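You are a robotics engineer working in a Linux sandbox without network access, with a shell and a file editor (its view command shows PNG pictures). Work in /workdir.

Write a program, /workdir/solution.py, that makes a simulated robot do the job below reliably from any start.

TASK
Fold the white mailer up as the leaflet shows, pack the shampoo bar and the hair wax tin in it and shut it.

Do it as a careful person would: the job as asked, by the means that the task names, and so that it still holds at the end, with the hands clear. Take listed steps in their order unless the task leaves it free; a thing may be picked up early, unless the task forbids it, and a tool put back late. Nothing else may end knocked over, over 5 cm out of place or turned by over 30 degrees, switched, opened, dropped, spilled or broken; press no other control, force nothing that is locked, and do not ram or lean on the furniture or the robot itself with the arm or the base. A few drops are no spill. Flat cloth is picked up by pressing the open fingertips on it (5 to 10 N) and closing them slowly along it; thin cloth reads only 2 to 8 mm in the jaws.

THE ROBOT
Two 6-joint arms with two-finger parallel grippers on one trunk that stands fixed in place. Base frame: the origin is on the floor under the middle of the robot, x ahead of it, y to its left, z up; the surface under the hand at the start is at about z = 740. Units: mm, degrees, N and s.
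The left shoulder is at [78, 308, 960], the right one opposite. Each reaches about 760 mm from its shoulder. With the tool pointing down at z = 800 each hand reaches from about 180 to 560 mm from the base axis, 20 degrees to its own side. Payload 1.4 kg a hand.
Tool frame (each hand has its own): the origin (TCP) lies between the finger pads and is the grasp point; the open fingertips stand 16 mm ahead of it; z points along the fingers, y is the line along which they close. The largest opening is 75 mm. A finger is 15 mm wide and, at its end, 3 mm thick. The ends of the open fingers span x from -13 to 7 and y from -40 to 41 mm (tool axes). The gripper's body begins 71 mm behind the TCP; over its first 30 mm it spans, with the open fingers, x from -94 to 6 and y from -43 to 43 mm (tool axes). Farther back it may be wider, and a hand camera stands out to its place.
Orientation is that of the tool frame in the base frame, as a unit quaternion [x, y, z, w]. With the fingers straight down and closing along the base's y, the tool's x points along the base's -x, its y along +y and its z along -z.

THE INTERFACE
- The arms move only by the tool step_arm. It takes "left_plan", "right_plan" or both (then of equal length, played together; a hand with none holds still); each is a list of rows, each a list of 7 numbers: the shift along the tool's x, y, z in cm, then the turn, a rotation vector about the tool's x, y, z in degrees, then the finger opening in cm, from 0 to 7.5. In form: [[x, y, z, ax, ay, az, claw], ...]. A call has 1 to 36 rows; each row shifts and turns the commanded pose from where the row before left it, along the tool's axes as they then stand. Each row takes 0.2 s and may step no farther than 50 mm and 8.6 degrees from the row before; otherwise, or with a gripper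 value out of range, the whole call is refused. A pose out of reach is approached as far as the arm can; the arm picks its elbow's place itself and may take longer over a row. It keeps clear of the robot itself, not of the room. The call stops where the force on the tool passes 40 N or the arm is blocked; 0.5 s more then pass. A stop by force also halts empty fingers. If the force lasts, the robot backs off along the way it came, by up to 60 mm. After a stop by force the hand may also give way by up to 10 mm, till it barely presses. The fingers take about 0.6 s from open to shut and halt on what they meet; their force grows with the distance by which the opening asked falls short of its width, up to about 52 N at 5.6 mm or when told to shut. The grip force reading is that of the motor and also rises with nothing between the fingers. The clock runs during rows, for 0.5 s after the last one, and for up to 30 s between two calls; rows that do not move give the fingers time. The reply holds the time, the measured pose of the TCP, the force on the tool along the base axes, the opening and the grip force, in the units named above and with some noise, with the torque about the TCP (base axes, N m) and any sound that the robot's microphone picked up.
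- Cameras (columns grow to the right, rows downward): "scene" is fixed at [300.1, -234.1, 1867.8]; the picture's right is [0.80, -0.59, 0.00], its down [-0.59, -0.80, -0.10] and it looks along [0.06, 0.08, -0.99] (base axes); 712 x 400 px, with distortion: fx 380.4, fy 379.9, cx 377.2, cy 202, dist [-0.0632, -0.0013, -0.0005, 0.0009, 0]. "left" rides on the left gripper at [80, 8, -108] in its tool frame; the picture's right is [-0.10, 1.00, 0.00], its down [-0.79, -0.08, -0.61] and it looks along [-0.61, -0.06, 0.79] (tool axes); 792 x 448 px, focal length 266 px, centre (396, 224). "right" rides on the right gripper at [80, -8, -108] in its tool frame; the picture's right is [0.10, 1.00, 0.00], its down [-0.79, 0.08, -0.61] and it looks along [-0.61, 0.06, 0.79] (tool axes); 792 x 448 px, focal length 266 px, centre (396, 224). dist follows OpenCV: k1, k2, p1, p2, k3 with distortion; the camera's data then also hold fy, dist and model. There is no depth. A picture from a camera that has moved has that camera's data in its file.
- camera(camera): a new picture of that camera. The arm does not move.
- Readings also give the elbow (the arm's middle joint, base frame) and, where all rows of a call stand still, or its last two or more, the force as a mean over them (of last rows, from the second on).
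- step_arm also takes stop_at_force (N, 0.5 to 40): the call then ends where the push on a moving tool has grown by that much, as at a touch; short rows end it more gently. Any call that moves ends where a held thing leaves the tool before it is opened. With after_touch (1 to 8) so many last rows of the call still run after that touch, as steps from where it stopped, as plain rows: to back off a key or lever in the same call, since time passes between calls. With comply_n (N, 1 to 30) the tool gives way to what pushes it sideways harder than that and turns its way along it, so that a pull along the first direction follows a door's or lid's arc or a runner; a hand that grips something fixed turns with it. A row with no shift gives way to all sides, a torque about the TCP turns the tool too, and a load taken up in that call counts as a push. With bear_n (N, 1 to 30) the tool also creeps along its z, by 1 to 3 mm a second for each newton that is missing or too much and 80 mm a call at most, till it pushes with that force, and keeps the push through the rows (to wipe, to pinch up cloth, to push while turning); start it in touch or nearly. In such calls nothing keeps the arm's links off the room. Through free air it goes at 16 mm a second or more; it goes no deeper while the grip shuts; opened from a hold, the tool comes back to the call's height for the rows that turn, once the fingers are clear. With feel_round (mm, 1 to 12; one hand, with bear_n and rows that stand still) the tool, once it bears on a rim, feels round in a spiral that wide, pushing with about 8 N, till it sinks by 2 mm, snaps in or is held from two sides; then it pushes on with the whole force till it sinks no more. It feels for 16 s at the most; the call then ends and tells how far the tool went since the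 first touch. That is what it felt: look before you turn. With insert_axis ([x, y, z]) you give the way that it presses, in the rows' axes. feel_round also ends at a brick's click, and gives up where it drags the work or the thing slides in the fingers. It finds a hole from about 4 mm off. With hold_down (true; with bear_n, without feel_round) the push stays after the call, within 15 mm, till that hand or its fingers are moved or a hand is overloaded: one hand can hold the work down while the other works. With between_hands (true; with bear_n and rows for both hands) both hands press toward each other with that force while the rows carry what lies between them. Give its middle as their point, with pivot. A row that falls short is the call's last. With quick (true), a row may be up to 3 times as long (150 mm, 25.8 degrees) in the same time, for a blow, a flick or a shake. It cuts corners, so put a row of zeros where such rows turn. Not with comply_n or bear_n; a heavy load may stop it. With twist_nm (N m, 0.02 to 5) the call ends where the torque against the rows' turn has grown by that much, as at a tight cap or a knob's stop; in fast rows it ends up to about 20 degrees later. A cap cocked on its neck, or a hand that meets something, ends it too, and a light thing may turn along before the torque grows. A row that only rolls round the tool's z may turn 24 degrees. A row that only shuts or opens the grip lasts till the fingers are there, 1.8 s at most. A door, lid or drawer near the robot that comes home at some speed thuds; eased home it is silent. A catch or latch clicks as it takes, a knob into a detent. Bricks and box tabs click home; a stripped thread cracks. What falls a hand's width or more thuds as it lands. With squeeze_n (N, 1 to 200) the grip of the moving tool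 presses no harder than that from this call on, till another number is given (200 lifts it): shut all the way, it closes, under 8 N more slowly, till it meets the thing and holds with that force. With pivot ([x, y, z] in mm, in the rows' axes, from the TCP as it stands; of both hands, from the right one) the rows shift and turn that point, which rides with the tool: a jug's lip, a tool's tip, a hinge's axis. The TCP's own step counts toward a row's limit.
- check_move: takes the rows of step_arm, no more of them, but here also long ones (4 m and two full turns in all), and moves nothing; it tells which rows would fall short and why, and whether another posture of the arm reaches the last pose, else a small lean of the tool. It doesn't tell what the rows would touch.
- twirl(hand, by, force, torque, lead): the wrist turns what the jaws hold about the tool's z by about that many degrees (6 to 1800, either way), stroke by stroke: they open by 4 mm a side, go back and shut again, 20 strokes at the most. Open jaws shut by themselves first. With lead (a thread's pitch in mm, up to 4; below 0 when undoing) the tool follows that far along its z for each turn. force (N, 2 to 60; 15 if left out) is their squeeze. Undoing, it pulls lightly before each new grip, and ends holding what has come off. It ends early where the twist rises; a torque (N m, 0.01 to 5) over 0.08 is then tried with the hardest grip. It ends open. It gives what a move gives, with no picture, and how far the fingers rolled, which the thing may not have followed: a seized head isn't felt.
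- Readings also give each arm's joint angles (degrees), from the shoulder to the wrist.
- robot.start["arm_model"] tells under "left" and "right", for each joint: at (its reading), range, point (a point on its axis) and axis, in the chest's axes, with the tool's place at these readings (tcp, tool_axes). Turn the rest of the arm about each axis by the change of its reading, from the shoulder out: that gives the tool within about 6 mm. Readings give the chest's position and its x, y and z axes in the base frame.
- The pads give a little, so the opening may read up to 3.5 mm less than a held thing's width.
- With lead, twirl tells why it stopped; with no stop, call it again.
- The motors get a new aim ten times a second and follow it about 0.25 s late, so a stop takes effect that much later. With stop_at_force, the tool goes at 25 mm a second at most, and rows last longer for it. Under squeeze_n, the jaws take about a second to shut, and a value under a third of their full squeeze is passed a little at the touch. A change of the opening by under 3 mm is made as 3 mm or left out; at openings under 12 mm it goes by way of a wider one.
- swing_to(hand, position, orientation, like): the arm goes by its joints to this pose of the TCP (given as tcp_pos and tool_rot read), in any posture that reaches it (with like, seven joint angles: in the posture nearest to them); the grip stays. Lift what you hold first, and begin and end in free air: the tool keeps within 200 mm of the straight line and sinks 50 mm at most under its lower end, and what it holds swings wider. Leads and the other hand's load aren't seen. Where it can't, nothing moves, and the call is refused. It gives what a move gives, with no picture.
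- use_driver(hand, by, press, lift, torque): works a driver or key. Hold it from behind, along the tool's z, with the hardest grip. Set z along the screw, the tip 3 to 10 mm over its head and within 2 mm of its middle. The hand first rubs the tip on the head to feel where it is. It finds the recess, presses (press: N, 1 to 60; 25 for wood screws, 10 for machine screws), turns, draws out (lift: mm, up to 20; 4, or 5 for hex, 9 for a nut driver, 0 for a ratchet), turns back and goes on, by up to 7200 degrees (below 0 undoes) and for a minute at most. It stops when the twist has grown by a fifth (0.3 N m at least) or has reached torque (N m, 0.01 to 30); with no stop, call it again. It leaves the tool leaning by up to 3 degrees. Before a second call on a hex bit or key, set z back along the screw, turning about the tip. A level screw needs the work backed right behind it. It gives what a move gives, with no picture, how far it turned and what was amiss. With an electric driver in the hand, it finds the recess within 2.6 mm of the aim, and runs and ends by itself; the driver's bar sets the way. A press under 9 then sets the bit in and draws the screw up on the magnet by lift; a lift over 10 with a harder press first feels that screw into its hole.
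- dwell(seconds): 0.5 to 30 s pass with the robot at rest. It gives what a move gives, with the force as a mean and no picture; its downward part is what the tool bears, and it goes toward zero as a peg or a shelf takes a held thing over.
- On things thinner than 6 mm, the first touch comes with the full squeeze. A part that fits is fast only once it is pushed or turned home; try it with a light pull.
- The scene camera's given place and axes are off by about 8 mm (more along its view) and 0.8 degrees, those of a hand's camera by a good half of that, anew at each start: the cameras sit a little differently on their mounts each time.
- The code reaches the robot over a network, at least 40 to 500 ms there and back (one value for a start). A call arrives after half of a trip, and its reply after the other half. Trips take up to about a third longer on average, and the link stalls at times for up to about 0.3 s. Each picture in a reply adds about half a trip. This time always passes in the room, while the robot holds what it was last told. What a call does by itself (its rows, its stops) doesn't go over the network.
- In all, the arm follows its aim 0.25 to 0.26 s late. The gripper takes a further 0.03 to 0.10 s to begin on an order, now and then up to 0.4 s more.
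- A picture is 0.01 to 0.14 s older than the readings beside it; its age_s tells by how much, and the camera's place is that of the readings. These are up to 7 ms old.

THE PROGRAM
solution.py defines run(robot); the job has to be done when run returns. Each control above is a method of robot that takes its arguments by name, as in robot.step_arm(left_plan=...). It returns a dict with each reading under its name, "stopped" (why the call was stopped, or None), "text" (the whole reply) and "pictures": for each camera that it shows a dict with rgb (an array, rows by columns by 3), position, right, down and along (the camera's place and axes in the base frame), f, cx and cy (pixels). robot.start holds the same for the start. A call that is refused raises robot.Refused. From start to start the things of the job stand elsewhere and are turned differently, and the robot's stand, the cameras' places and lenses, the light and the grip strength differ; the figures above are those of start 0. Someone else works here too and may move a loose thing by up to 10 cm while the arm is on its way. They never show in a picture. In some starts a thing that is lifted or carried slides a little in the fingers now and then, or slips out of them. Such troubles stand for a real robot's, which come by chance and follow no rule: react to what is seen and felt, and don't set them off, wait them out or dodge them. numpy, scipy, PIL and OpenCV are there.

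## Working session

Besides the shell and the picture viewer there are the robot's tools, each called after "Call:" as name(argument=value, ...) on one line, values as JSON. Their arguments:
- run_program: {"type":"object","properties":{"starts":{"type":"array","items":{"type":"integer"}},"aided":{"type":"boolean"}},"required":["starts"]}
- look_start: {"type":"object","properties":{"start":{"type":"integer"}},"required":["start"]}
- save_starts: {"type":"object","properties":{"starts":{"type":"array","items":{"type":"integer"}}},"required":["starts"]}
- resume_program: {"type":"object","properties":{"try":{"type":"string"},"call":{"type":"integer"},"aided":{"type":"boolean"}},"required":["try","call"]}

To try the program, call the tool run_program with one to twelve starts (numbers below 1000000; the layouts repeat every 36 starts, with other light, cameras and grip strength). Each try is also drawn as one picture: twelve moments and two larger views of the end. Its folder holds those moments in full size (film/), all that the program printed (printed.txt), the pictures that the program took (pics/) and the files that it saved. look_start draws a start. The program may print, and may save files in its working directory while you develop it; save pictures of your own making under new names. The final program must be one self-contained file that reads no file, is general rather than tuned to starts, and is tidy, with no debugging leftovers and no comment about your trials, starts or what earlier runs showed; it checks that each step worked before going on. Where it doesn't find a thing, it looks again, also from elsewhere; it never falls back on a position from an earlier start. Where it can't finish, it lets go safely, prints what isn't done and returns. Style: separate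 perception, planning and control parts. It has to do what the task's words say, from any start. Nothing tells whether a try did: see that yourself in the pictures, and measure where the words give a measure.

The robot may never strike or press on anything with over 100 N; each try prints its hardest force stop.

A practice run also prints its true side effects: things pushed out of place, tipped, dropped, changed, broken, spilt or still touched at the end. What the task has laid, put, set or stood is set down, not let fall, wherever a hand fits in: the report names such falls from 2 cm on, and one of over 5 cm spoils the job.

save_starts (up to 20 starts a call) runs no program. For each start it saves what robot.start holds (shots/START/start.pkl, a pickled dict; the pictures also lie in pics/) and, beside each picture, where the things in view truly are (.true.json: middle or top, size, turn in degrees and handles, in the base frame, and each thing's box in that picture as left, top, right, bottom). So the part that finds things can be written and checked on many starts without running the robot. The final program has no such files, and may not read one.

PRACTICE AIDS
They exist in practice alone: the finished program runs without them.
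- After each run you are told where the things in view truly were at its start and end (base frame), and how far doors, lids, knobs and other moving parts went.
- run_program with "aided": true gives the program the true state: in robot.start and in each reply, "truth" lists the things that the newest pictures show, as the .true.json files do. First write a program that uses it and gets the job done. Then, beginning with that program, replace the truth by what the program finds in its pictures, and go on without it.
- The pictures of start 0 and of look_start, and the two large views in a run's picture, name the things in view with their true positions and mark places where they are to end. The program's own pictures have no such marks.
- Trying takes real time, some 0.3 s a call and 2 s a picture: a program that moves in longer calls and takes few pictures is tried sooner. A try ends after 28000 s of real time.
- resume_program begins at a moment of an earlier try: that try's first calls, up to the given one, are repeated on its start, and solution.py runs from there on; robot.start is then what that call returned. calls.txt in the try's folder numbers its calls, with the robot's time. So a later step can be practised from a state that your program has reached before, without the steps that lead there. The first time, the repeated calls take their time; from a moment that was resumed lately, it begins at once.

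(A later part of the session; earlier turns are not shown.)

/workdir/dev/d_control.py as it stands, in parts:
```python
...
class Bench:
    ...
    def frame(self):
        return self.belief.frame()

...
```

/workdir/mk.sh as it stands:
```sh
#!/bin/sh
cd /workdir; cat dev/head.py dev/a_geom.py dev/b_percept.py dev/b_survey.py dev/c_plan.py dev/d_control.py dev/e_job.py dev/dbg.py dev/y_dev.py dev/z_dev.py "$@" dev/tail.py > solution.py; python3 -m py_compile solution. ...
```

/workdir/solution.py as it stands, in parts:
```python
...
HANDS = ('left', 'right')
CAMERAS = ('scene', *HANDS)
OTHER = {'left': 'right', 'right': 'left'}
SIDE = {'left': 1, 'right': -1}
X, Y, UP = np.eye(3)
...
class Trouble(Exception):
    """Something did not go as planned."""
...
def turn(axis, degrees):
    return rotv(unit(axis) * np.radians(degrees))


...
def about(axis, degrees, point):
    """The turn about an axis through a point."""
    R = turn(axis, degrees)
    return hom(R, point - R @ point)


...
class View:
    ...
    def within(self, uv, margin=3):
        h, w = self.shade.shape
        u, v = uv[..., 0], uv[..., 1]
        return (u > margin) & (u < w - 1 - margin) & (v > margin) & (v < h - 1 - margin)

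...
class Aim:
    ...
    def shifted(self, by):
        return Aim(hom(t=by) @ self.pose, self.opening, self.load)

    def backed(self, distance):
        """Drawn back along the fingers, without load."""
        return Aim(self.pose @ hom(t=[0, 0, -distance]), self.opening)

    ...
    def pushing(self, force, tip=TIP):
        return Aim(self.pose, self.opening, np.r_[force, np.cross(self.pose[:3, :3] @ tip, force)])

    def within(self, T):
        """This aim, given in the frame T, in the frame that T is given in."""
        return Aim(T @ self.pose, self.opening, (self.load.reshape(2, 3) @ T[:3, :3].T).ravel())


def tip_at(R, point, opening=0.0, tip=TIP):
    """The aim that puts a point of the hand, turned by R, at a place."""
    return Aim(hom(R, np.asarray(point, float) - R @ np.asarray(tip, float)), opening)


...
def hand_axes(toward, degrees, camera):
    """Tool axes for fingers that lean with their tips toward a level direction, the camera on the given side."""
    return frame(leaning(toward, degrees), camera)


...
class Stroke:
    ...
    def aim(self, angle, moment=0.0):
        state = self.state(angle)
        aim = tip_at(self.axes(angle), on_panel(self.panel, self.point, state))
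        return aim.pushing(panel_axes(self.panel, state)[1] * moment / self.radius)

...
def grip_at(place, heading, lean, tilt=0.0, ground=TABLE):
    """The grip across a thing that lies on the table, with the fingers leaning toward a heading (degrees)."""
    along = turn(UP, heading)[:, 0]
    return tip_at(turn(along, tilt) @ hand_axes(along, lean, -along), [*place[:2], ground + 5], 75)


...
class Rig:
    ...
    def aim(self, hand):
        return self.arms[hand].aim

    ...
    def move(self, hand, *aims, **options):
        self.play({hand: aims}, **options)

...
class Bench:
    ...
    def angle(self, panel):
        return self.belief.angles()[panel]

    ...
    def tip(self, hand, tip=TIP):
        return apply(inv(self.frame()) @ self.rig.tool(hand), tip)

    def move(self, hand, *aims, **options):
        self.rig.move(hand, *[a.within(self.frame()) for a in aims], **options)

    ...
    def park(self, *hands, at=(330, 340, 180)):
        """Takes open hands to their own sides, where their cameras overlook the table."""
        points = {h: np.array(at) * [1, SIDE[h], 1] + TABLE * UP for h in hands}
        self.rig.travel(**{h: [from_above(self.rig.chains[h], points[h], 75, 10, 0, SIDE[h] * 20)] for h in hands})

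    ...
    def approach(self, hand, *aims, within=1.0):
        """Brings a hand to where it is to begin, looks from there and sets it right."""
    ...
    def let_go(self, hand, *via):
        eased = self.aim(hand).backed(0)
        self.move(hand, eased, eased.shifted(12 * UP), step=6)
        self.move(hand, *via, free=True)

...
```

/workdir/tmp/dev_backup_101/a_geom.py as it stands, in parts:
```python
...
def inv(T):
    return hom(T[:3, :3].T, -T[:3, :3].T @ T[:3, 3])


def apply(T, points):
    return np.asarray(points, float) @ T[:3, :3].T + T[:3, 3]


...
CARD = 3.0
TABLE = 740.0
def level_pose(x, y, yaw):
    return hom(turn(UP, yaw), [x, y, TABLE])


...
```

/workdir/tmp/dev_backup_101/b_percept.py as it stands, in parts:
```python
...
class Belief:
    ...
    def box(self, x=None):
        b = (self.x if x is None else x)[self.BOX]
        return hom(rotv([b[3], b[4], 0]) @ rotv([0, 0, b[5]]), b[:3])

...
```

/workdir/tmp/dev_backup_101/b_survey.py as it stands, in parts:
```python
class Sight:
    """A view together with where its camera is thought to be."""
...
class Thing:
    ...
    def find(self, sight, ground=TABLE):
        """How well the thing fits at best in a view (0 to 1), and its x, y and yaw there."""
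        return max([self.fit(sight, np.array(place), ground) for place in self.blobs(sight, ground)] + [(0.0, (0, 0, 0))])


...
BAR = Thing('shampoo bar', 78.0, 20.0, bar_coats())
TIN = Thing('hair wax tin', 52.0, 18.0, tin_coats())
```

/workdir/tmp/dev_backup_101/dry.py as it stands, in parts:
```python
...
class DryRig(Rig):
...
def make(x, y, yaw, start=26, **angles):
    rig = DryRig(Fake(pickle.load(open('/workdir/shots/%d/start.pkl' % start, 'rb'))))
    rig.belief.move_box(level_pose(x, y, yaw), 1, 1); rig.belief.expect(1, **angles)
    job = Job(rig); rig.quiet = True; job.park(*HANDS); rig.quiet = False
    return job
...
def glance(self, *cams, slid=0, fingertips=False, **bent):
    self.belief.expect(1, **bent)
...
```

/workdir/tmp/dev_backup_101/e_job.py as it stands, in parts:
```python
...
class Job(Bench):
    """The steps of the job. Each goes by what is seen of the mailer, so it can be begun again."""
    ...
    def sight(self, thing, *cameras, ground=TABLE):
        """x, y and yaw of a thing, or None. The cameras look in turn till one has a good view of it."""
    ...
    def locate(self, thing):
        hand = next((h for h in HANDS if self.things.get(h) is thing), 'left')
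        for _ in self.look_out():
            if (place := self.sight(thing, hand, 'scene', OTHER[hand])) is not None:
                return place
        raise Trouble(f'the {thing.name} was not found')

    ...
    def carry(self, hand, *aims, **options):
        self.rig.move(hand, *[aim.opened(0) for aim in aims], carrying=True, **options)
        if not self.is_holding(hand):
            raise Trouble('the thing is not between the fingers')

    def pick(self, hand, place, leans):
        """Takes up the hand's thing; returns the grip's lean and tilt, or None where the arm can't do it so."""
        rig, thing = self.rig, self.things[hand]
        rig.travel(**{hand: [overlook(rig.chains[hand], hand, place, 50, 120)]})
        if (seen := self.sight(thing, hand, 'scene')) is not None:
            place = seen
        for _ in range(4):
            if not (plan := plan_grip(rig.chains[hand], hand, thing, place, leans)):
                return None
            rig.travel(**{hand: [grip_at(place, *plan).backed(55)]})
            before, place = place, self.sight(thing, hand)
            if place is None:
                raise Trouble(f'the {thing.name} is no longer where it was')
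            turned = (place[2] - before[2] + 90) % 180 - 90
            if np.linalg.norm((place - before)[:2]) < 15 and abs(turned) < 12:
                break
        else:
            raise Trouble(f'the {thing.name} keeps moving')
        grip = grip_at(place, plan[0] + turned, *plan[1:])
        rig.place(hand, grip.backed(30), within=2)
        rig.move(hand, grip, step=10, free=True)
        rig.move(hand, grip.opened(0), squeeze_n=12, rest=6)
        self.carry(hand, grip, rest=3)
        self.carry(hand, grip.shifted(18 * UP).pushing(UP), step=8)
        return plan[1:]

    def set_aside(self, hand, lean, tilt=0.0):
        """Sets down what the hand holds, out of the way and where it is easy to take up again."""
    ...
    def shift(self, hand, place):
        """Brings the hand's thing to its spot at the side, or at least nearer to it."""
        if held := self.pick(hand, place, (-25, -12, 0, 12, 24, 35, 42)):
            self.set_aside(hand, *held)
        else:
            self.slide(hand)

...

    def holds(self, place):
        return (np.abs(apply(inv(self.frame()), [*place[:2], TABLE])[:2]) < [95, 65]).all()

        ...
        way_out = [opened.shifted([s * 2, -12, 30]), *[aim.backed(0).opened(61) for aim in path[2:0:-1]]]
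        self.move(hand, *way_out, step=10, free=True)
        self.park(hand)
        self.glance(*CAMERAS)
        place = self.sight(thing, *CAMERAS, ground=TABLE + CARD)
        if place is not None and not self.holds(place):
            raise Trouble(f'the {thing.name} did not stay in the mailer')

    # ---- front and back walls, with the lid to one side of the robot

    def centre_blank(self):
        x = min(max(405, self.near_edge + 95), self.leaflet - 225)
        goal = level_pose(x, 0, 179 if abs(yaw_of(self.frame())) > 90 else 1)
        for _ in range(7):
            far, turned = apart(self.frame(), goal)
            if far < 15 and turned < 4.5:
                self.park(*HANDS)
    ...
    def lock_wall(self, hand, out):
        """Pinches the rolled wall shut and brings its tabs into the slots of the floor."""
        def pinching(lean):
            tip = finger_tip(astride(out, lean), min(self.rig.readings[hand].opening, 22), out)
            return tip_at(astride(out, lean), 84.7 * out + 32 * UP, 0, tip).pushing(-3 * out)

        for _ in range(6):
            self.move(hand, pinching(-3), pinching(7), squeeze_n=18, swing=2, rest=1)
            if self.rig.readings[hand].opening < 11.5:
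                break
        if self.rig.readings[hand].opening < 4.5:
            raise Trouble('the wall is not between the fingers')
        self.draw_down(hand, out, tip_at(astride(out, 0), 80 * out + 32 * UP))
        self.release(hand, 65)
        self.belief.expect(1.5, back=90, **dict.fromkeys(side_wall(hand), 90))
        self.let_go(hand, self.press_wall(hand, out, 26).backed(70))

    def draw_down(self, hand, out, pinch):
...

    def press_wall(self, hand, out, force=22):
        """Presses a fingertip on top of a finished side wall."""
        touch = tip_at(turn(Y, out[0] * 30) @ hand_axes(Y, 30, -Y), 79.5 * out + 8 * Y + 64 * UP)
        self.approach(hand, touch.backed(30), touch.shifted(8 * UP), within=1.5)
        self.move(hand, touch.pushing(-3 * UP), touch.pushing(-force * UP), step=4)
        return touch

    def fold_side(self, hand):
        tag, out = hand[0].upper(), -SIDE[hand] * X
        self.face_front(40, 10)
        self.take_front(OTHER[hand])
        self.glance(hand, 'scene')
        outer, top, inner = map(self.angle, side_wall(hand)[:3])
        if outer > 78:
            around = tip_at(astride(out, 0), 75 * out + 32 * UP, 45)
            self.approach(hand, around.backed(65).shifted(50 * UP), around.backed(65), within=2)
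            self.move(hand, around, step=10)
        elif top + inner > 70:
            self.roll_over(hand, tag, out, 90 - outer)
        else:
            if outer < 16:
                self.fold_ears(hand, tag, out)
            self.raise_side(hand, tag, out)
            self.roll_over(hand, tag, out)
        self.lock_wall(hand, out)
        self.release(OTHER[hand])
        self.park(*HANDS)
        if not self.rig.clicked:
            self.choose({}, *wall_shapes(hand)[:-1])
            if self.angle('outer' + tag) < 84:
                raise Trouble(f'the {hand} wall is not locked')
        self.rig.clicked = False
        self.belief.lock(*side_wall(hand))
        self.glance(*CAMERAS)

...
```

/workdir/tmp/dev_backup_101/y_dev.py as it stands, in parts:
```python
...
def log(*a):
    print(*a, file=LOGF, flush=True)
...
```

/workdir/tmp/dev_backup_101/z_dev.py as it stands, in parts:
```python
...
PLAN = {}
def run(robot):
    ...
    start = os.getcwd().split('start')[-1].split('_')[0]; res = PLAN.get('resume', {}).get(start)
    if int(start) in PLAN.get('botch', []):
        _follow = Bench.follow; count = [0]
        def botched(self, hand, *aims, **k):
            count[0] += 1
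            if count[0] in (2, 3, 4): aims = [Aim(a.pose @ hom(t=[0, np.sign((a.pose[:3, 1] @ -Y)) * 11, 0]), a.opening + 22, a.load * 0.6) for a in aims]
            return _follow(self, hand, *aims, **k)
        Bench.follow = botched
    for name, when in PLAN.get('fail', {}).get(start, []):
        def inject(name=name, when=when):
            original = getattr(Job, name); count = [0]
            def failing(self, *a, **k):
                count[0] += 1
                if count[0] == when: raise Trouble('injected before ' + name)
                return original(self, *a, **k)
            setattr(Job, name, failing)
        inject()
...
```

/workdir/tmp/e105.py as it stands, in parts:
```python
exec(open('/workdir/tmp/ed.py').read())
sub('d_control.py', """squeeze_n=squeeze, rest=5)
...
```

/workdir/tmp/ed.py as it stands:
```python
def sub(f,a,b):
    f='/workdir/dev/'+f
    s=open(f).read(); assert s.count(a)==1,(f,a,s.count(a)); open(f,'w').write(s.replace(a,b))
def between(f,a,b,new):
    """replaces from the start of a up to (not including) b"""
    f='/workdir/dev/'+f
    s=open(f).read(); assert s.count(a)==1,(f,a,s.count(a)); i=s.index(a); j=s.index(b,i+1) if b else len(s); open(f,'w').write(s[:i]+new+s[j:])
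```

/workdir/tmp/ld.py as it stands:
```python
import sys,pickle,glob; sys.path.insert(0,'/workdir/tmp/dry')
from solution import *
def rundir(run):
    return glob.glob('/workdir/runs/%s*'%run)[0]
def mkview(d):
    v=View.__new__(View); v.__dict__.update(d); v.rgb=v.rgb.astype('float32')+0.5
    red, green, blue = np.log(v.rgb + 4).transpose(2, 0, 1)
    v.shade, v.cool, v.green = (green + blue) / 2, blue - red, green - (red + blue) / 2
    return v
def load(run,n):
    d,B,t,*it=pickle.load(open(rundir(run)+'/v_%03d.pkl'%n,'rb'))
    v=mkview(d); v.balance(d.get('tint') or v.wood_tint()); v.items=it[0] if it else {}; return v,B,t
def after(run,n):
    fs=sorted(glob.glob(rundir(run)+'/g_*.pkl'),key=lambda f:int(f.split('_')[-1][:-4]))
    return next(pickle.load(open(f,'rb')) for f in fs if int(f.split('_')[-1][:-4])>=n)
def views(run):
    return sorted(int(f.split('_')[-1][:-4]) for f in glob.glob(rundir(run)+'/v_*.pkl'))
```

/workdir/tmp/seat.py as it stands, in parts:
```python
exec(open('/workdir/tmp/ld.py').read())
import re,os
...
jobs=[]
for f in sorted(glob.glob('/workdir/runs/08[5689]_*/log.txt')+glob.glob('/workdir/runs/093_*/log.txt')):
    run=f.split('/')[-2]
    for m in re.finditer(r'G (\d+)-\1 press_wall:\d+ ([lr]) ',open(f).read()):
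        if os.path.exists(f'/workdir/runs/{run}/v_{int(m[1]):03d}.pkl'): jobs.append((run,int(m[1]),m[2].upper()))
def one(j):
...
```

View /workdir/tmp/a.png

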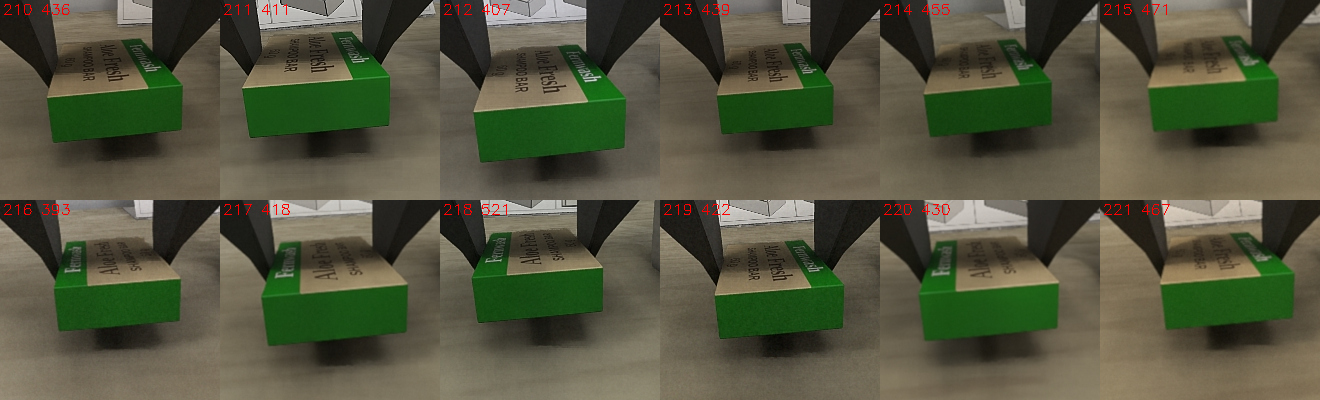

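```bash
cd /workdir && sed -n 1,62p dev/b_percept.py; cat runs/101_start212/pics/407_left.json | head -c 700; echo; cat dev/dry.py | head -60
```

```text
# ---------------------------------------------------------------- perception

def ramp(value, none, full):
    """Goes from 0 to 1 between two values."""
    return np.clip((value - none) / (full - none), 0, 1)


class View:
    """One picture, with its lens and the arms' readings at that time. Colours are kept as logarithms."""

    def __init__(self, name, picture, readings):
        self.name, self.readings = name, readings
        self.nominal = hom(frame(picture['along'], picture['right']), picture['position'])
        self.f = np.array([picture['f'], picture.get('fy', picture['f'])], float)
        self.c = np.array([picture['cx'], picture['cy']], float) - 0.5
        self.dist = picture.get('dist')
        self.rgb = cv2.GaussianBlur(np.asarray(picture['rgb'], np.float32), (0, 0), 0.7)
        red, green, blue = np.log(self.rgb + 4).transpose(2, 0, 1)
        self.shade, self.cool, self.green = (green + blue) / 2, blue - red, green - (red + blue) / 2

    def wood_tint(self):
        """The tint of the table, which is the warmest of the large things in view."""
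        wood = np.abs(self.cool - np.percentile(self.cool, 8) - 0.03) < 0.07
        return np.median(self.cool[wood]), np.median(self.green[wood])

    def balance(self, tint):
        """Counts the colours from those of the table."""
        self.cool, self.green = self.cool - tint[0], self.green - tint[1]
        wood = np.abs(self.cool) < 0.08
        self.shade = self.shade - (np.median(self.shade[wood]) if wood.mean() > 0.05 else np.median(self.shade) - 0.1)

    def pixels(self, points):
        """Pixels of points that are given in the camera's frame."""
        xy = points[..., :2] / np.maximum(points[..., 2:], 1.0)
        if self.dist is not None:
            k1, k2, p1, p2, k3 = self.dist
            x, y = xy[..., 0], xy[..., 1]
            r2 = np.minimum(x * x + y * y, 2.5)
            s = 1 + r2 * (k1 + r2 * (k2 + r2 * k3))
            xy = np.stack([x * s + 2 * p1 * x * y + p2 * (r2 + 2 * x * x),
                           y * s + p1 * (r2 + 2 * y * y) + 2 * p2 * x * y], -1)
        return xy * self.f + self.c

    def within(self, uv, margin=3):
        h, w = self.shade.shape
        u, v = uv[..., 0], uv[..., 1]
        return (u > margin) & (u < w - 1 - margin) & (v > margin) & (v < h - 1 - margin)

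    @staticmethod
    def sample(image, uv):
        grid = np.clip(uv, -1e4, 1e4).astype(np.float32).reshape(-1, uv.shape[-2], 2)
        values = cv2.remap(image, grid[..., 0], grid[..., 1], cv2.INTER_LINEAR, borderMode=cv2.BORDER_REPLICATE)
        return values.reshape(uv.shape[:-1] + image.shape[2:])


def find_fingertip(image, uv, up):
    """Pixel of the end of a dark finger that points along 'up' and is expected at uv, or None."""
    side = np.array([-up[1], up[0]])
    a, b = np.arange(-40, 28, 0.25), np.arange(-30, 30.1, 0.25)
    grey = View.sample(image, uv + a[:, None, None] * up + b[None, :, None] * side)
    dark = np.percentile(grey[a < -26], 8)
{"position": [257.3, 170.1, 825.2], "right": [0.0822, 0.9963, 0.0231], "down": [0.1684, -0.0368, 0.985], "along": [0.9823, -0.0772, -0.1708], "f": 265.7, "cx": 396.0, "cy": 224.0, "age_s": 0.047}
"""Kinematic dry run: prints the smallest joint margin and gaps for every play."""
import sys, pickle; sys.path.insert(0, '/workdir/tmp/dry')
import solution as S
from solution import *
def seg(P, a, b):
    d = b - a; u = np.clip((P - a) @ d / (d @ d), 0, 1)
    return np.linalg.norm(P - a - u[:, None] * d, axis=1)
def rod_points(rods): return [(a + np.linspace(0, 1, 12)[:, None] * (b - a), r) for a, b, r in rods]
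_G2 = {n: np.vstack([g[::5], EDGE_AT[EDGE_PANEL == NAMES.index(n)]]) for n, g in S._G.items()}
def all_gaps(rig, T, q, w, M, angles, hands):
    out = {}
    PP = panel_poses(angles); pts = {n: apply(M, apply(PP[n], _G2[n]) + [0, 0, 1.5]) for n in NAMES}
    rods = {h: rig.chains[h].rods(q[h]) for h in HANDS}
    cloud = {h: apply(T[h], hand_model(h, w[h])[0][::6]) for h in HANDS}
    for h in hands:
        c = h[0] + ':'
        for n, P in pts.items():
            if np.linalg.norm(P - apply(T[h], [-20, 0, -80]), axis=1).min() < 150:
                d, a, i = hand_dist(h, T[h], w[h], P); out[c + a + '-' + n] = d - 1.5
            out[c + 'rod-' + n] = min((seg(P, a, b) - r).min() for a, b, r in rods[h]) - 1.5
        part = hand_model(h, w[h])[1][::6]
        out[c + 'body-table'] = cloud[h][part >= 10, 2].min() - TABLE
        box = lambda P: np.linalg.norm(np.maximum(0, np.c_[P[:, 0] - 175, 795 - P[:, 2], P[:, 2] - 925]), axis=1).min()
        out[c + 'beam'] = min([box(cloud[h])] + [box(P) - r for P, r in rod_points(rods[h])]) - 5
    if np.linalg.norm(T['left'][:3, 3] - T['right'][:3, 3]) < 420:
        d, a, i = hand_dist('left', T['left'], w['left'], cloud['right']); out['HANDS ' + a + '-' + PARTS[hand_model('right', w['right'])[1][::6][i]]] = d - 10
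        out['RODS'] = min([(seg(cloud[o], a, b) - r).min() for h, o in (HANDS, HANDS[::-1]) for a, b, r in rods[h]] + [(seg(P, a, b) - r - r2).min() for a, b, r in rods['left'] for P, r2 in rod_points(rods['right'])]) - 10
    return out
_aim = Stroke.aim
def aim2(self, angle, moment=0.0):
    a = _aim(self, angle, moment); a.state = self.state(angle); return a
Stroke.aim = aim2
_within = Aim.within
def within2(self, T):
    a = _within(self, T)
    if hasattr(self, 'state'): a.state = self.state
    return a
Aim.within = within2
HOLD = ['r']
class Fake:
    n = 0; t = 0
    def __init__(s, start): s.start = start; s.truth = []
    def dwell(s, **k): pass
class DryRig(Rig):
    limit = 6; quiet = False
    def tool(self, h):
        return self.arms[h].aim.pose if self.arms[h].aim else Rig.tool(self, h)
    def wait(self, s): pass
    def place(self, hand, *aims, within=1.0, **o): return self.move(hand, *aims, **o)
    def play(self, paths, step=20, swing=6, **o):
        import inspect
        names = [f.function for f in inspect.stack()[1:9] if f.function not in ('move', 'place', 'play', 'travel', 'approach', 'carry', 'park')]
        line = [f.lineno for f in inspect.stack()[1:9] if f.function not in ('move', 'place', 'play', 'travel', 'approach', 'carry', 'park')][0]
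        M = Mf(self); worst = {}; mar = (999,)
        for k, goals in enumerate(zip(*paths.values())):
            begin = {h: self.arms[h].aim for h in paths}
            n = max(1, int(max(max(apart(begin[h].pose, g.pose)[0] / 20, apart(begin[h].pose, g.pose)[1] / 10) for h, g in zip(paths, goals))))
            for i in range(n):
                st = self.belief.angles()
                for h, g in zip(paths, goals):
```

```bash
cd /workdir && cat > tmp/inbox.py <<'EOF'
exec(open('/workdir/tmp/ld.py').read())
import re,os
from multiprocessing import Pool
jobs=[]
for f in sorted(glob.glob('/workdir/runs/08[15689]_*/log.txt')+glob.glob('/workdir/runs/093_*/log.txt')+glob.glob('/workdir/runs/077_*/log.txt')):
    run=f.split('/')[-2]
    for m in re.finditer(r'G (\d+)-(\d+) pack:\d+ slr .*\n  S (\d+) pack:\d+ (\w+)',open(f).read()):
        if os.path.exists(f'/workdir/runs/{run}/v_{int(m[1]):03d}.pkl'): jobs.append((run,int(m[1]),int(m[2]),m[4]))
def one(j):
    run,a,b,name=j; thing=BAR if name=='bar' else TIN
    B=after(run,b)[0]; out=[]; true=None
    for n in range(a,b+1):
        v,_,(box,ang)=load(run,n)
        if box and name in v.items:
            true=apply(inv(level_pose(box[0],box[1],box[3])),[*v.items[name][:2],TABLE])[:2]
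        fit,pl=thing.find(Sight(v,B),TABLE+CARD)
        out.append([fit,*apply(inv(B.frame()),[*pl[:2],TABLE])[:2]])
    if true is None: return None
    return run,name,true,np.array(out)
with Pool(4) as p: R=[r for r in p.map(one,jobs) if r]
pickle.dump(R,open('/workdir/tmp/inbox.pkl','wb'))
for name in ('bar','tin'):
    S=[r for r in R if r[1]==name]; T=np.array([r[2] for r in S]); O=np.array([r[3] for r in S])
    print(name,len(S),'true y',np.sort(T[:,1]).round(0)); print(' true |x|',np.sort(abs(T[:,0])).round(0)[[0,1,2,-3,-2,-1]])
    for lab,idx in (('scene',0*T[:,0]),('own',np.where(T[:,0]<0,1,2)),('other',np.where(T[:,0]<0,2,1))):
        o=O[np.arange(len(S)),idx.astype(int)]; ok=o[:,0]>0.45; e=(o[:,1:]-T)[ok]
        print(' ',lab,'seen',ok.sum(),'fit %.2f'%o[ok,0].mean(),'ey',np.sort(e[:,1]).round(0),'ex sd %.1f'%e[:,0].std())
EOF
OMP_NUM_THREADS=1 python3 tmp/inbox.py
```

```text
multiprocessing.pool.RemoteTraceback: 
"""
Traceback (most recent call last):
  File "/workdir/tmp/inbox.py", line 13, in one
    v,_,(box,ang)=load(run,n)
                  ~~~~^^^^^^^
  File "<string>", line 11, in load
FileNotFoundError: [Errno 2] No such file or directory: '/workdir/runs/077_start15/v_356.pkl'
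"""

The above exception was the direct cause of the following exception:

Traceback (most recent call last):
  File "/workdir/tmp/inbox.py", line 20, in <module>
    with Pool(4) as p: R=[r for r in p.map(one,jobs) if r]
                                     ~~~~~^^^^^^^^^^
FileNotFoundError: [Errno 2] No such file or directory: '/workdir/runs/077_start15/v_356.pkl'
```

```bash
cd /workdir && sed -i "s|if os.path.exists(f'/workdir/runs/{run}/v_{int(m\[1\]):03d}.pkl')|if all(os.path.exists(f'/workdir/runs/{run}/v_{k:03d}.pkl') for k in range(int(m[1]),int(m[2])+1))|" tmp/inbox.py && OMP_NUM_THREADS=1 python3 tmp/inbox.py 2>&1 | tail -22
```

```text
                    ~~~~^^^^^^^^^^^^^^^
    return list(map(*args))
  File "/workdir/tmp/inbox.py", line 13, in one
    v,_,(box,ang)=load(run,n)
                  ~~~~^^^^^^^
  File "<string>", line 11, in load
FileNotFoundError: [Errno 2] No such file or directory: '/workdir/runs/077_start15/v_356.pkl'
"""

The above exception was the direct cause of the following exception:

Traceback (most recent call last):
  File "/workdir/tmp/inbox.py", line 20, in <module>
    with Pool(4) as p: R=[r for r in p.map(one,jobs) if r]
                                     ~~~~~^^^^^^^^^^
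FileNotFoundError: [Errno 2] No such file or directory: '/workdir/runs/077_start15/v_356.pkl'
```

```bash
cd /workdir && sed -i "s|return glob.glob('/workdir/runs/%s\*'%run)\[0\]|return sorted(glob.glob('/workdir/runs/%s*'%run),key=len)[0]|" tmp/ld.py && OMP_NUM_THREADS=1 python3 tmp/inbox.py 2>&1 | tail -22
```

```text
numpy/_core/_methods.py:144: RuntimeWarning: invalid value encountered in scalar divide
  ret = ret.dtype.type(ret / rcount)
numpy/_core/_methods.py:222: RuntimeWarning: Degrees of freedom <= 0 for slice
  ret = _var(a, axis=axis, dtype=dtype, out=out, ddof=ddof,
numpy/_core/_methods.py:180: RuntimeWarning: invalid value encountered in divide
  arrmean = um.true_divide(arrmean, div, out=arrmean,
numpy/_core/_methods.py:214: RuntimeWarning: invalid value encountered in scalar divide
  ret = ret.dtype.type(ret / rcount)
bar 51 true y [-10.  -6.  -6.  -6.  -5.  -5.  -5.  -5.  -5.  -4.  -4.  -4.  -4.  -4.  -4.  -4.  -4.  -4.  -4.  -4.  -4.  -3.  -3.  -3.  -3.  -3.  -3.  -3.  -2.  -2.  -2.  -2.  -1.  -1.  -1.  -1.  -1.  -0.  -0.
  -0.   0.   0.   0.   0.   0.   1.   1.   1.   1.   3.   4.]
 true |x| [29. 29. 30. 34. 34. 35.]
  scene seen 43 fit 0.68 ey [-8. -8. -6. -6. -5. -5. -5. -5. -5. -5. -5. -5. -4. -4. -4. -4. -4. -3. -3. -3. -3. -3. -3. -3. -3. -3. -3. -3. -3. -2. -2. -2. -2. -2. -2. -1. -1. -1. -1. -0.  0.  1.  1.] ex sd 1.0
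  own seen 0 fit nan ey [] ex sd nan
  other seen 51 fit 0.72 ey [-6. -5. -5. -4. -4. -4. -4. -4. -4. -4. -4. -4. -4. -3. -3. -3. -3. -3. -3. -3. -3. -3. -3. -3. -3. -3. -3. -3. -3. -3. -3. -3. -3. -3. -3. -3. -3. -3. -3. -3. -2. -2. -2. -2. -2. -2. -2. -2. -2.
 -2.  2.] ex sd 0.8
tin 51 true y [-8. -7. -6. -6. -5. -5. -4. -4. -4. -3. -3. -3. -3. -3. -3. -3. -3. -3. -3. -3. -2. -2. -2. -2. -2. -1. -1. -1. -1. -1. -1. -1. -1. -1. -1.  0.  0.  1.  1.  1.  1.  1.  2.  2.  2.  2.  2.  3.  3.
  5.  5.]
 true |x| [30. 31. 31. 35. 36. 36.]
  scene seen 43 fit 0.61 ey [-1. -1. -1. -1. -1. -0. -0. -0. -0. -0. -0. -0.  0.  0.  0.  0.  0.  0.  0.  0.  1.  1.  1.  1.  1.  1.  1.  1.  1.  1.  1.  1.  2.  2.  2.  2.  2.  2.  2.  2.  3.  3.  4.] ex sd 0.7
  own seen 23 fit 0.50 ey [-0. -0.  0.  0.  0.  0.  1.  1.  1.  1.  2.  2.  2.  2.  2.  2.  2.  2.  2.  3.  3.  3.  4.] ex sd 2.1
  other seen 51 fit 0.66 ey [-1. -1. -1. -1. -1. -1. -1. -1. -1. -1. -1. -1. -1. -0. -0. -0. -0. -0. -0. -0. -0. -0. -0. -0. -0. -0. -0. -0. -0. -0. -0. -0. -0. -0.  0.  0.  0.  0.  0.  0.  0.  0.  0.  0.  0.  0.  0.  1.  1.
  1.  1.] ex sd 1.0
```

```bash
cd /workdir && for r in 089_start152 089_start157 093_start192; do echo "-- $r"; awk '/==== .* pack the thing on the left/{p=1} /==== .* fold the tuck/{p=0} p' runs/$r/log.txt | grep "fetch\|pack:" | sed 's/ F\[[^]]*\]//; s/\(top\|inner\)[LR]=[0-9\/]*//g' | cut -c1-140; done
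```

```text
-- 089_start152
391 t892 fetch:1619 l[-182 -13 27] d[-0 1 1] w51 | bar[388 183 772 1 0]
  G 392-393 fetch:1620 sr 0.89/429 0.2s B[410 0 -89] err[3.3 0.0 0.1]     | 
  S 394 fetch:1621 bar l [392 183 4] true [388 182 772 1 0]
395 t899 pack:1638 l[31 0 86] d[-2 -1 -0] w51 | bar[402 -32 830 1 14]
396 t903 pack:1639 l[29 4 14] d[-2 -3 0] w51 | bar[407 -29 759 1 13]
397 t905 pack:1641 l[29 4 13] d[-2 -3 -1] w61 | bar[407 -32 753 0 0]
398 t911 pack:1643 l[-97 -11 86] d[-0 0 0] w61 | 
399 t913 pack:1644 l[-343 -72 179] d[-1 2 -1] w75 | 
  G 400-402 pack:1645 slr 0.89/719 0.3s B[410 -1 -89] err[3.4 -0.6 0.0]     | 
  S 403 pack:1646 bar slr [406 -32 -1] true [407 -32 753 0 0]
418 t942 fetch:1619 r[181 -12 26] d[-1 2 0] w51 | tin[398 -182 771 -34 0]
  G 419-420 fetch:1620 sl 0.90/456 0.2s B[411 -1 -89] err[3.5 -0.9 -0.0]    | 
  S 421 fetch:1621 tin r [401 -181 0] true [398 -181 771 -34 0]
422 t949 pack:1638 r[-34 -1 89] d[-1 -0 3] w51 | tin[402 35 833 -32 14]
423 t952 pack:1639 r[-29 4 13] d[2 -2 -1] w51 | tin[407 31 757 -32 14]
424 t954 pack:1641 r[-30 4 14] d[1 -1 -0] w61 | bar[408 -34 753 1 0] tin[407 31 752 -33 0]
425 t960 pack:1643 r[98 -13 86] d[1 -0 -0] w61 | 
426 t963 pack:1644 r[338 -89 180] d[0 -2 0] w75 | 
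  G 427-429 pack:1645 slr 0.90/711 0.3s B[411 -1 -89] err[3.6 -0.9 0.1]     | 
  S 432 pack:1646 tin slr [410 30 0] true [407 31 752 -33 0]
-- 089_start157
358 t713 fetch:1619 l[-182 -12 29] d[0 2 3] w51 | bar[397 185 771 -179 1]
  G 359-360 fetch:1620 sr 0.90/450 0.2s B[410 1 -90] err[-1.7 -2.3 0.3]     | 
  S 361 fetch:1621 bar l [397 180 178] true [397 185 771 -179 1]
362 t719 pack:1638 l[33 -1 87] d[-0 -1 1] w51 | bar[406 -32 829 -180 14]
363 t722 pack:1639 l[31 3 17] d[0 -2 3] w51 | box[415 0 741 -89 0] bar[412 -29 759 -180 14]
364 t724 pack:1641 l[32 3 18] d[1 -2 3] w61 | bar[412 -31 753 -180 0]
365 t730 pack:1643 l[-97 -14 88] d[0 -1 1] w61 | 
366 t732 pack:1644 l[-340 -80 178] d[-1 -1 -2] w75 | 
  G 367-369 pack:1645 slr 0.90/721 0.3s B[413 -1 -89] err[-2.5 -2.2 -0.1]     | 
  S 370 pack:1646 bar slr [406 -34 180] true [412 -31 753 -180 0]
384 t754 fetch:1619 r[184 -13 27] d[2 1 1] w50 | tin[407 -183 771 154 1]
  G 385-386 fetch:1620 sl 0.91/463 0.2s B[413 -2 -89] err[-2.3 -2.6 -0.2]    | 
  S 387 fetch:1621 tin r [404 -185 0] true [406 -182 770 154 1]
388 t759 pack:1638 r[-33 -0 89] d[0 1 3] w50 | tin[412 37 832 155 13]
389 t762 pack:1639 r[-28 2 14] d[3 -2 -0] w50 | tin[416 31 757 155 13]
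390 t764 pack:1641 r[-30 4 15] d[1 -1 1] w61 | bar[413 -34 753 -179 0] tin[416 31 752 155 0]
391 t769 pack:1643 r[99 -14 87] d[2 -0 1] w61 | 
392 t772 pack:1644 r[336 -88 181] d[-1 -1 1] w73 | 
  G 393-395 pack:1645 slr 0.90/719 0.3s B[413 -3 -89] err[-2.6 -1.9 0.1]     | 
  S 398 pack:1646 tin slr [413 29 0] true [416 31 752 155 0]
-- 093_start192
395 t705 fetch:1619 l[-181 -12 27] d[1 2 1] w51 | bar[397 179 770 0 1]
  G 396-397 fetch:1620 sr 0.89/422 0.2s B[412 -5 -90] err[-0.1 -3.1 0.3]    | 
  S 398 fetch:1621 bar l [395 178 4] true [397 179 770 0 1]
399 t710 pack:1638 l[33 1 86] d[-0 -1 0] w51 | bar[408 -37 829 0 14]
400 t714 pack:1639 l[32 6 16] d[1 -1 2] w51 | box[416 -3 741 -92 0] bar[416 -35 759 0 14]
401 t716 pack:1641 l[31 7 14] d[-0 -1 0] w61 | bar[416 -37 753 0 0]
402 t721 pack:1643 l[-96 -10 86] d[1 0 -0] w61 | 
403 t723 pack:1644 l[-346 -81 180] d[-0 -1 -0] w73 | 
  G 404-406 pack:1645 slr 0.89/700 0.3s B[415 -6 -92] err[-1.3 -3.2 0.4]     | 
  S 407 pack:1646 bar slr [413 -40 -1] true [416 -37 753 0 0]
425 t742 fetch:1619 r[181 -10 28] d[-1 4 2] w51 | tin[400 -184 772 127 1]
  G 426-427 fetch:1620 sl 0.92/446 0.2s B[415 -6 -92] err[-1.2 -3.4 0.2]     | 
  S 428 fetch:1621 tin r [402 -187 0] true [400 -184 772 127 1]
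429 t747 pack:1638 r[-34 -2 88] d[-1 1 1] w51 | tin[411 33 831 128 14]
430 t750 pack:1639 r[-31 2 14] d[-0 -1 0] w51 | tin[417 29 757 128 14]
431 t752 pack:1641 r[-31 2 14] d[0 -1 -1] w61 | tin[417 30 752 127 0]
432 t758 pack:1643 r[97 -15 88] d[-0 0 1] w61 | 
433 t760 pack:1644 r[337 -75 179] d[1 -0 -1] w75 | 
  G 434-436 pack:1645 slr 0.87/704 0.3s B[415 -7 -92] err[-0.9 -3.7 0.2]     | 
  S 439 pack:1646 tin slr [417 27 0] true [416 30 752 127 0]
```

```bash
cd /workdir && for f in runs/0[789]*_start*/log.txt; do if grep -q "^DONE" $f && grep -q "survey the table" $f; then echo -n "$(grep -c 'heard: click' $f) "; fi; done; echo; grep -h "heard" runs/0[789]*_start*/log.txt | sed 's/.*heard/heard/' | sort | uniq -c; sed -n 60,88p dev/dry.py; cat tmp/d100.py
```

```text
2 2 2 2 2 2 2 2 2 2 2 2 2 2 2 2 2 2 2 2 2 2 2 2 2 2 2 2 2 2 2 2 2 2 2 2 2 2 2 2 2 2 2 2 2 2 2 2 
    109 heard: click
                for h, g in zip(paths, goals):
                    a = begin[h].toward(g, (i + 1) / n); c = self.chains[h]
                    q, short = c.solve(a.pose, self.arms[h].q); self.arms[h].q = q; self.arms[h].aim = a
                    qc = q + c.jacobian(q).T @ a.load / Arm.STIFFNESS
                    m = np.degrees(np.minimum(qc - c.limits[:, 0], c.limits[:, 1] - qc)); mar = min(mar, (m.min() - short, h[0], int(m.argmin()) + 1, k))
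                    if hasattr(g, 'state'):
                        s0 = getattr(begin[h], 'state', g.state)
                        st.update({p: s0.get(p, v) + (v - s0.get(p, v)) * (i + 1) / n for p, v in g.state.items()})
                        if i == n - 1: a.state = g.state
                if not self.quiet:
                    G = all_gaps(self, {h: self.arms[h].aim.pose for h in HANDS}, {h: self.arms[h].q for h in HANDS}, {h: self.arms[h].aim.opening for h in HANDS}, M, st, HANDS if any(hasattr(g, 'state') for g in goals) else paths)
                    for key, d in G.items():
                        if d < self.limit and d < worst.get(key, (99,))[0]: worst[key] = (d, k)
        self.worst_margin = min(getattr(self, 'worst_margin', (999,)), (*mar, names[0] + ':%d' % line))
        if not self.quiet:
            txt = ' '.join('%s %.0f@%d' % (key, *v) for key, v in sorted(worst.items(), key=lambda kv: kv[1]) if not ('f0' in key and v[0] > -3.5) and not (key[2:4] in ('f1','f2','f4') and key[0] == HOLD[0] and key.endswith(('earR', 'front'))))
            if txt or mar[0] < 15: print('%-22s' % ('/'.join(names[:2][::-1]) + ':%d' % line), 'margin %.0f %s j%d@%d |' % mar, txt)
        return True
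def make(x, y, yaw, start=26, **angles):
    rig = DryRig(Fake(pickle.load(open('/workdir/shots/%d/start.pkl' % start, 'rb'))))
    rig.belief.move_box(level_pose(x, y, yaw), 1, 1); rig.belief.expect(1, **angles)
    job = Job(rig); rig.quiet = True; job.park(*HANDS); rig.quiet = False
    return job
S.log = lambda *a, **k: None
def glance(self, *cams, slid=0, fingertips=False, **bent):
    self.belief.expect(1, **bent)
Job.glance = glance
def follow(self, hand, *aims, **k): self.move(hand, *aims)
Job.follow = follow
exec(open('/workdir/dev/dry.py').read())
DryRig.limit=10
for x,yaw in ((405,179),(405,1),(365,179),(365,1)):
    print('--',x,yaw)
    job=make(x,0,yaw,front=80,back=78,lid=9,frontearL=-3,frontearR=-3,backearL=-8,backearR=-8)
    job.slide_mailer(level_pose(415,0,-90))
for x in (415,390):
    print('-- take',x)
    job=make(x,0,-90,front=80,back=80,lid=9); job.take_front('right')
for yaw,y in ((-70,40),(-110,-40),(-70,-40),(-110,40)):
    print('-- straighten, left wall locked',yaw,y)
    job=make(415,y,yaw,front=87,back=90,lid=5,outerL=90,topL=90,innerL=90,backearL=90,frontearL=90); job.slide_mailer(level_pose(415,0,-90))
```

```bash
cd /workdir && cat > tmp/e102.py <<'EOF'
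exec(open('/workdir/tmp/ed.py').read())
f='/workdir/dev/e_job.py'
sub(f,'''    def pick(self, hand, place, leans):
        """Takes up the hand's thing; returns the grip's lean and tilt, or None where the arm can't do it so."""''',
'''    def pick(self, hand, place, leans, short=0.0):
        """Takes up the hand's thing, so far short of its middle.
        Returns the grip's lean and tilt, or None where the arm can't do it so."""''')
sub(f,'''        grip = grip_at(place, plan[0] + turned, *plan[1:])
''','''        heading = plan[0] + turned
        grip = grip_at(place, heading, *plan[1:]).shifted(-short * turn(UP, heading)[:, 0])
''')
between(f,'    def holds(self, place):','''    # ---- front and back walls''','''    def local(self, place):
        """A place on the table as x and y in the mailer's frame."""
        return apply(inv(self.frame()), [*place[:2], TABLE])[:2]

    def holds(self, place):
        return (np.abs(self.local(place)) < [95, 65]).all()

    def fetch(self, hand, beside):
        """Brings the hand's thing next to the mailer; returns how far toward the back it sits in the fingers.
        The lid keeps the hand from going far back, so the long thing is gripped short of its middle."""
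        thing = self.things[hand]
        for _ in range(4):
            if not self.pick(hand, self.locate(thing), [35], 0 if thing.circular else 9):
                self.shift(hand, self.locate(thing))
                continue
            self.carry(hand, beside.within(self.frame()), step=15)
            self.glance('scene', OTHER[hand], slid=0.5)
            place = self.sight(thing, hand, ground=TABLE + 21)
            offset = 0.0 if place is None else self.local(place)[1] - self.tip(hand)[1]
            if thing.length / 2 - 45 < offset < 15:
                return offset
            self.set_aside(hand, 35)
        raise Trouble(f'the {thing.name} could not be gripped well')

    def put_in(self, hand):
        """Lays the hand's thing in the far half of the mailer."""
        s = SIDE[hand]
        level = grip_at((s * 33, 5), 90, 35, ground=CARD).pushing(UP)
        beside = level.shifted([-s * 215, -19, 18])
        spare = np.clip(0.8 * self.fetch(hand, beside), 0, 8)
        down = level.shifted(-spare * Y).within(about(Y, -s * 14, np.array([s * 7, 0, CARD])))
        over = down.shifted([s * 2, -6, 72])
        path = [beside.shifted(35 * UP), over.shifted([-s * 130, -12, 0]), over.shifted(-12 * Y), over]
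        self.carry(hand, *[aim.within(self.frame()) for aim in path], step=15)
        self.carry(hand, *[aim.within(self.frame()) for aim in (down.shifted([s * 2, -4, 40]), down.backed(0))], step=6)
        opened = down.backed(0).opened(61)
        self.move(hand, opened, rest=3)
        way_out = [opened.shifted([s * 2, -12, 30]), *[aim.backed(0).opened(61) for aim in path[2:0:-1]]]
        self.move(hand, *way_out, step=10, free=True)
        self.park(hand)

    def tow_back(self, thing, x):
        """Tows a thing in the mailer toward the back wall under a fingertip, while the other hand holds the mailer."""
        hand, out = ('right', X) if x > 0 else ('left', -X)
        held = self.press_wall(OTHER[hand], -out)
        touch = tip_at(turn(Y, out[0] * 12) @ hand_axes(Y, 35, -Y), [x, -6, CARD + thing.height])
        above = touch.shifted(-6 * Y + 65 * UP)
        self.approach(hand, above.shifted(110 * out), above, within=2)
        towing = touch.pushing(6 * (0.4 * Y - UP))
        self.move(hand, touch.shifted(8 * UP), touch.pushing(-6 * UP), towing, towing.shifted(14 * Y), step=6, rest=1)
        self.let_go(hand, above, above.shifted(110 * out))
        self.let_go(OTHER[hand], held.backed(70))
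        self.park(*HANDS)

    def pack(self, hand):
        """Packs the hand's thing, clear of where the tuck comes down."""
        thing = self.things[hand]
        if not self.holds(self.locate(thing)):
            self.put_in(hand)
        for _ in range(2):
            self.glance(*CAMERAS)
            place = self.sight(thing, hand, 'scene', OTHER[hand], ground=TABLE + CARD)
            if place is not None and not self.holds(place):
                raise Trouble(f'the {thing.name} did not stay in the mailer')
            if place is None or self.local(place)[1] - thing.length / 2 > -46:
                return
            self.tow_back(thing, self.local(place)[0])

''')
sub(f,'''        self.let_go(hand, self.press_wall(hand, out, 26).backed(70))
''','''        for force, x in ((24, 79.5), (28, 77.0)):
            self.let_go(hand, self.press_wall(hand, out, force, x).backed(70))
''')
sub(f,'''    def press_wall(self, hand, out, force=22):
        """Presses a fingertip on top of a finished side wall."""
        touch = tip_at(turn(Y, out[0] * 30) @ hand_axes(Y, 30, -Y), 79.5 * out + 8 * Y + 64 * UP)''',
'''    def press_wall(self, hand, out, force=22, x=79.5):
        """Presses a fingertip on top of a finished side wall; the farther in, the more it drives the tabs home."""
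        touch = tip_at(turn(Y, out[0] * 30) @ hand_axes(Y, 30, -Y), x * out + 8 * Y + 64 * UP)''')
sub(f,'''            if self.angle('outer' + tag) < 84:
                raise Trouble(f'the {hand} wall is not locked')''','''            if outer <= 78 or self.angle('outer' + tag) < 84:
                raise Trouble(f'the {hand} wall did not click into its slots')''')
EOF
cat tmp/ed.py; python3 tmp/e102.py && ./mk.sh && cp solution.py tmp/dry/solution.py && cat > tmp/d102.py <<'EOF'
exec(open('/workdir/dev/dry.py').read())
DryRig.limit=10
W={k+t:90 for k in ('outer','top','inner','backear','frontear') for t in 'LR'}
for x in (415,400):
  for bx in (32,-32):
    print('--',x,bx)
    job=make(x,0,-90,front=89,back=91,lid=3,**W); job.tow_back(BAR,bx)
EOF
python3 tmp/d102.py; grep -n "def pack" -B3 dev/e_job.py | head; sed -n '/def pack/,/front and back/p' dev/e_job.py | tail -8
```

```text
def sub(f,a,b):
    f='/workdir/dev/'+f
    s=open(f).read(); assert s.count(a)==1,(f,a,s.count(a)); open(f,'w').write(s.replace(a,b))
def between(f,a,b,new):
    """replaces from the start of a up to (not including) b"""
    f='/workdir/dev/'+f
    s=open(f).read(); assert s.count(a)==1,(f,a,s.count(a)); i=s.index(a); j=s.index(b,i+1) if b else len(s); open(f,'w').write(s[:i]+new+s[j:])
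154-            self.set_aside(hand, 35)
155-        raise Trouble(f'the {thing.name} could not be gripped well')
156-
157:    def pack(self, hand):
        self.move(hand, *way_out, step=10, free=True)
        self.park(hand)
        self.glance(*CAMERAS)
        place = self.sight(thing, *CAMERAS, ground=TABLE + CARD)
        if place is not None and not self.holds(place):
            raise Trouble(f'the {thing.name} did not stay in the mailer')

    # ---- front and back walls, with the lid to one side of the robotTraceback (most recent call last):
  File "/workdir/tmp/e102.py", line 3, in <module>
    sub(f,'''    def pick(self, hand, place, leans):
    ~~~^^^^^^^^^^^^^^^^^^^^^^^^^^^^^^^^^^^^^^^^^^^^^
            """Takes up the hand's thing; returns the grip's lean and tilt, or None where the arm can't do it so."""''',
            ^^^^^^^^^^^^^^^^^^^^^^^^^^^^^^^^^^^^^^^^^^^^^^^^^^^^^^^^^^^^^^^^^^^^^^^^^^^^^^^^^^^^^^^^^^^^^^^^^^^^^^^^^^^^
    '''    def pick(self, hand, place, leans, short=0.0):
    ^^^^^^^^^^^^^^^^^^^^^^^^^^^^^^^^^^^^^^^^^^^^^^^^^^^^^
            """Takes up the hand's thing, so far short of its middle.
            ^^^^^^^^^^^^^^^^^^^^^^^^^^^^^^^^^^^^^^^^^^^^^^^^^^^^^^^^^
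            Returns the grip's lean and tilt, or None where the arm can't do it so."""''')
            ^^^^^^^^^^^^^^^^^^^^^^^^^^^^^^^^^^^^^^^^^^^^^^^^^^^^^^^^^^^^^^^^^^^^^^^^^^^^^^
  File "<string>", line 3, in sub
FileNotFoundError: [Errno 2] No such file or directory: '/workdir/dev//workdir/dev/e_job.py'
python3.13: can't open file '/workdir/tmp/d102.py': [Errno 2] No such file or directory
```

```bash
cd /workdir && sed -i "s|f='/workdir/dev/e_job.py'|f='e_job.py'|; s|if thing.length / 2 - 45 < offset < 15:|if (-14 if thing.circular else -5) < offset < 15:|" tmp/e102.py && python3 tmp/e102.py && ./mk.sh && cp solution.py tmp/dry/solution.py && cat > tmp/d102.py <<'EOF'
exec(open('/workdir/dev/dry.py').read())
DryRig.limit=10
W={k+t:90 for k in ('outer','top','inner','backear','frontear') for t in 'LR'}
for x in (415,400):
  for bx in (32,-32):
    print('--',x,bx)
    job=make(x,0,-90,front=89,back=91,lid=3,**W); job.tow_back(BAR,bx)
EOF
python3 tmp/d102.py
```

```text
-- 415 32
tow_back/press_wall:2012 margin 41 l j3@1 | l:f3-wingL 8@0
<module>/tow_back:1686 margin 53 r j3@1 | r:f3-lid -0@3 r:f4-wingR 0@3 r:body-tuck 7@3
tow_back/let_go:1434   margin 57 r j3@0 | r:f3-lid -1@1 r:body-tuck -0@1 r:f4-wingR 0@0
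tow_back/let_go:1435   margin 41 r j3@1 | r:f4-tuck 7@0 r:f3-lid 8@0
tow_back/let_go:1434   margin 46 l j3@0 | l:f3-wingL 8@0
-- 415 -32
tow_back/press_wall:2012 margin 41 r j3@1 | r:f3-wingR 8@0
<module>/tow_back:1686 margin 53 l j3@1 | l:f4-lid -0@3 l:f3-wingL -0@3 l:body-tuck 7@3 l:f3-front 7@1
tow_back/let_go:1434   margin 57 l j3@0 | l:f3-lid -1@1 l:f4-lid -0@0 l:f3-wingL -0@1 l:body-tuck -0@1
tow_back/let_go:1435   margin 41 l j3@1 | l:f3-tuck 7@0 l:f3-lid 8@0
tow_back/let_go:1434   margin 46 r j3@0 | r:f3-wingR 8@0
-- 400 32
tow_back/press_wall:2012 margin 38 l j3@1 | l:f3-wingL 8@0
<module>/tow_back:1686 margin 50 r j3@1 | r:f3-lid -0@3 r:f4-wingR 0@3 r:body-tuck 7@3
tow_back/let_go:1434   margin 54 r j3@0 | r:f3-lid -1@1 r:body-tuck -0@1 r:f4-wingR 0@0
tow_back/let_go:1435   margin 38 r j3@1 | r:f4-tuck 7@0 r:f3-lid 8@0
tow_back/let_go:1434   margin 43 l j3@0 | l:f3-wingL 8@0
-- 400 -32
tow_back/press_wall:2012 margin 38 r j3@1 | r:f3-wingR 8@0
<module>/tow_back:1686 margin 50 l j3@1 | l:f4-lid -0@3 l:f3-wingL -0@3 l:body-tuck 7@3 l:f3-front 7@1
tow_back/let_go:1434   margin 54 l j3@0 | l:f3-lid -1@1 l:f4-lid -0@0 l:f3-wingL -0@1 l:body-tuck -0@1
tow_back/let_go:1435   margin 38 l j3@1 | l:f3-tuck 7@0 l:f3-lid 8@0
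tow_back/let_go:1434   margin 42 r j3@0 | r:f3-wingR 8@0
```

```bash
cd /workdir && python3 - <<'EOF'
exec(open('/workdir/tmp/ed.py').read())
sub('e_job.py','[x, -6, CARD + thing.height])','[x, -8, CARD + thing.height])')
sub('e_job.py','above = touch.shifted(-6 * Y + 65 * UP)','above = touch.shifted(-4 * Y + 65 * UP)')
sub('z_dev.py',"    for name, when in PLAN.get('fail'","""    if int(start) in PLAN.get('misgrip', []):
        _fetch = Job.fetch
        def misgrip(self, hand, beside):
            if self.things[hand].circular: return _fetch(self, hand, beside)
            self.pick(hand, self.locate(self.things[hand]), [35], -2); self.carry(hand, beside.within(self.frame()), step=15); self.glance('scene', OTHER[hand], slid=0.5)
            return 10
        Job.fetch = misgrip
    for name, when in PLAN.get('fail'""")
EOF
echo '{"troubles": 6, "misgrip": [152, 157]}' > tmp/plan.json; ./mk.sh; cp solution.py tmp/dry/solution.py
```

```text
(no output)
```

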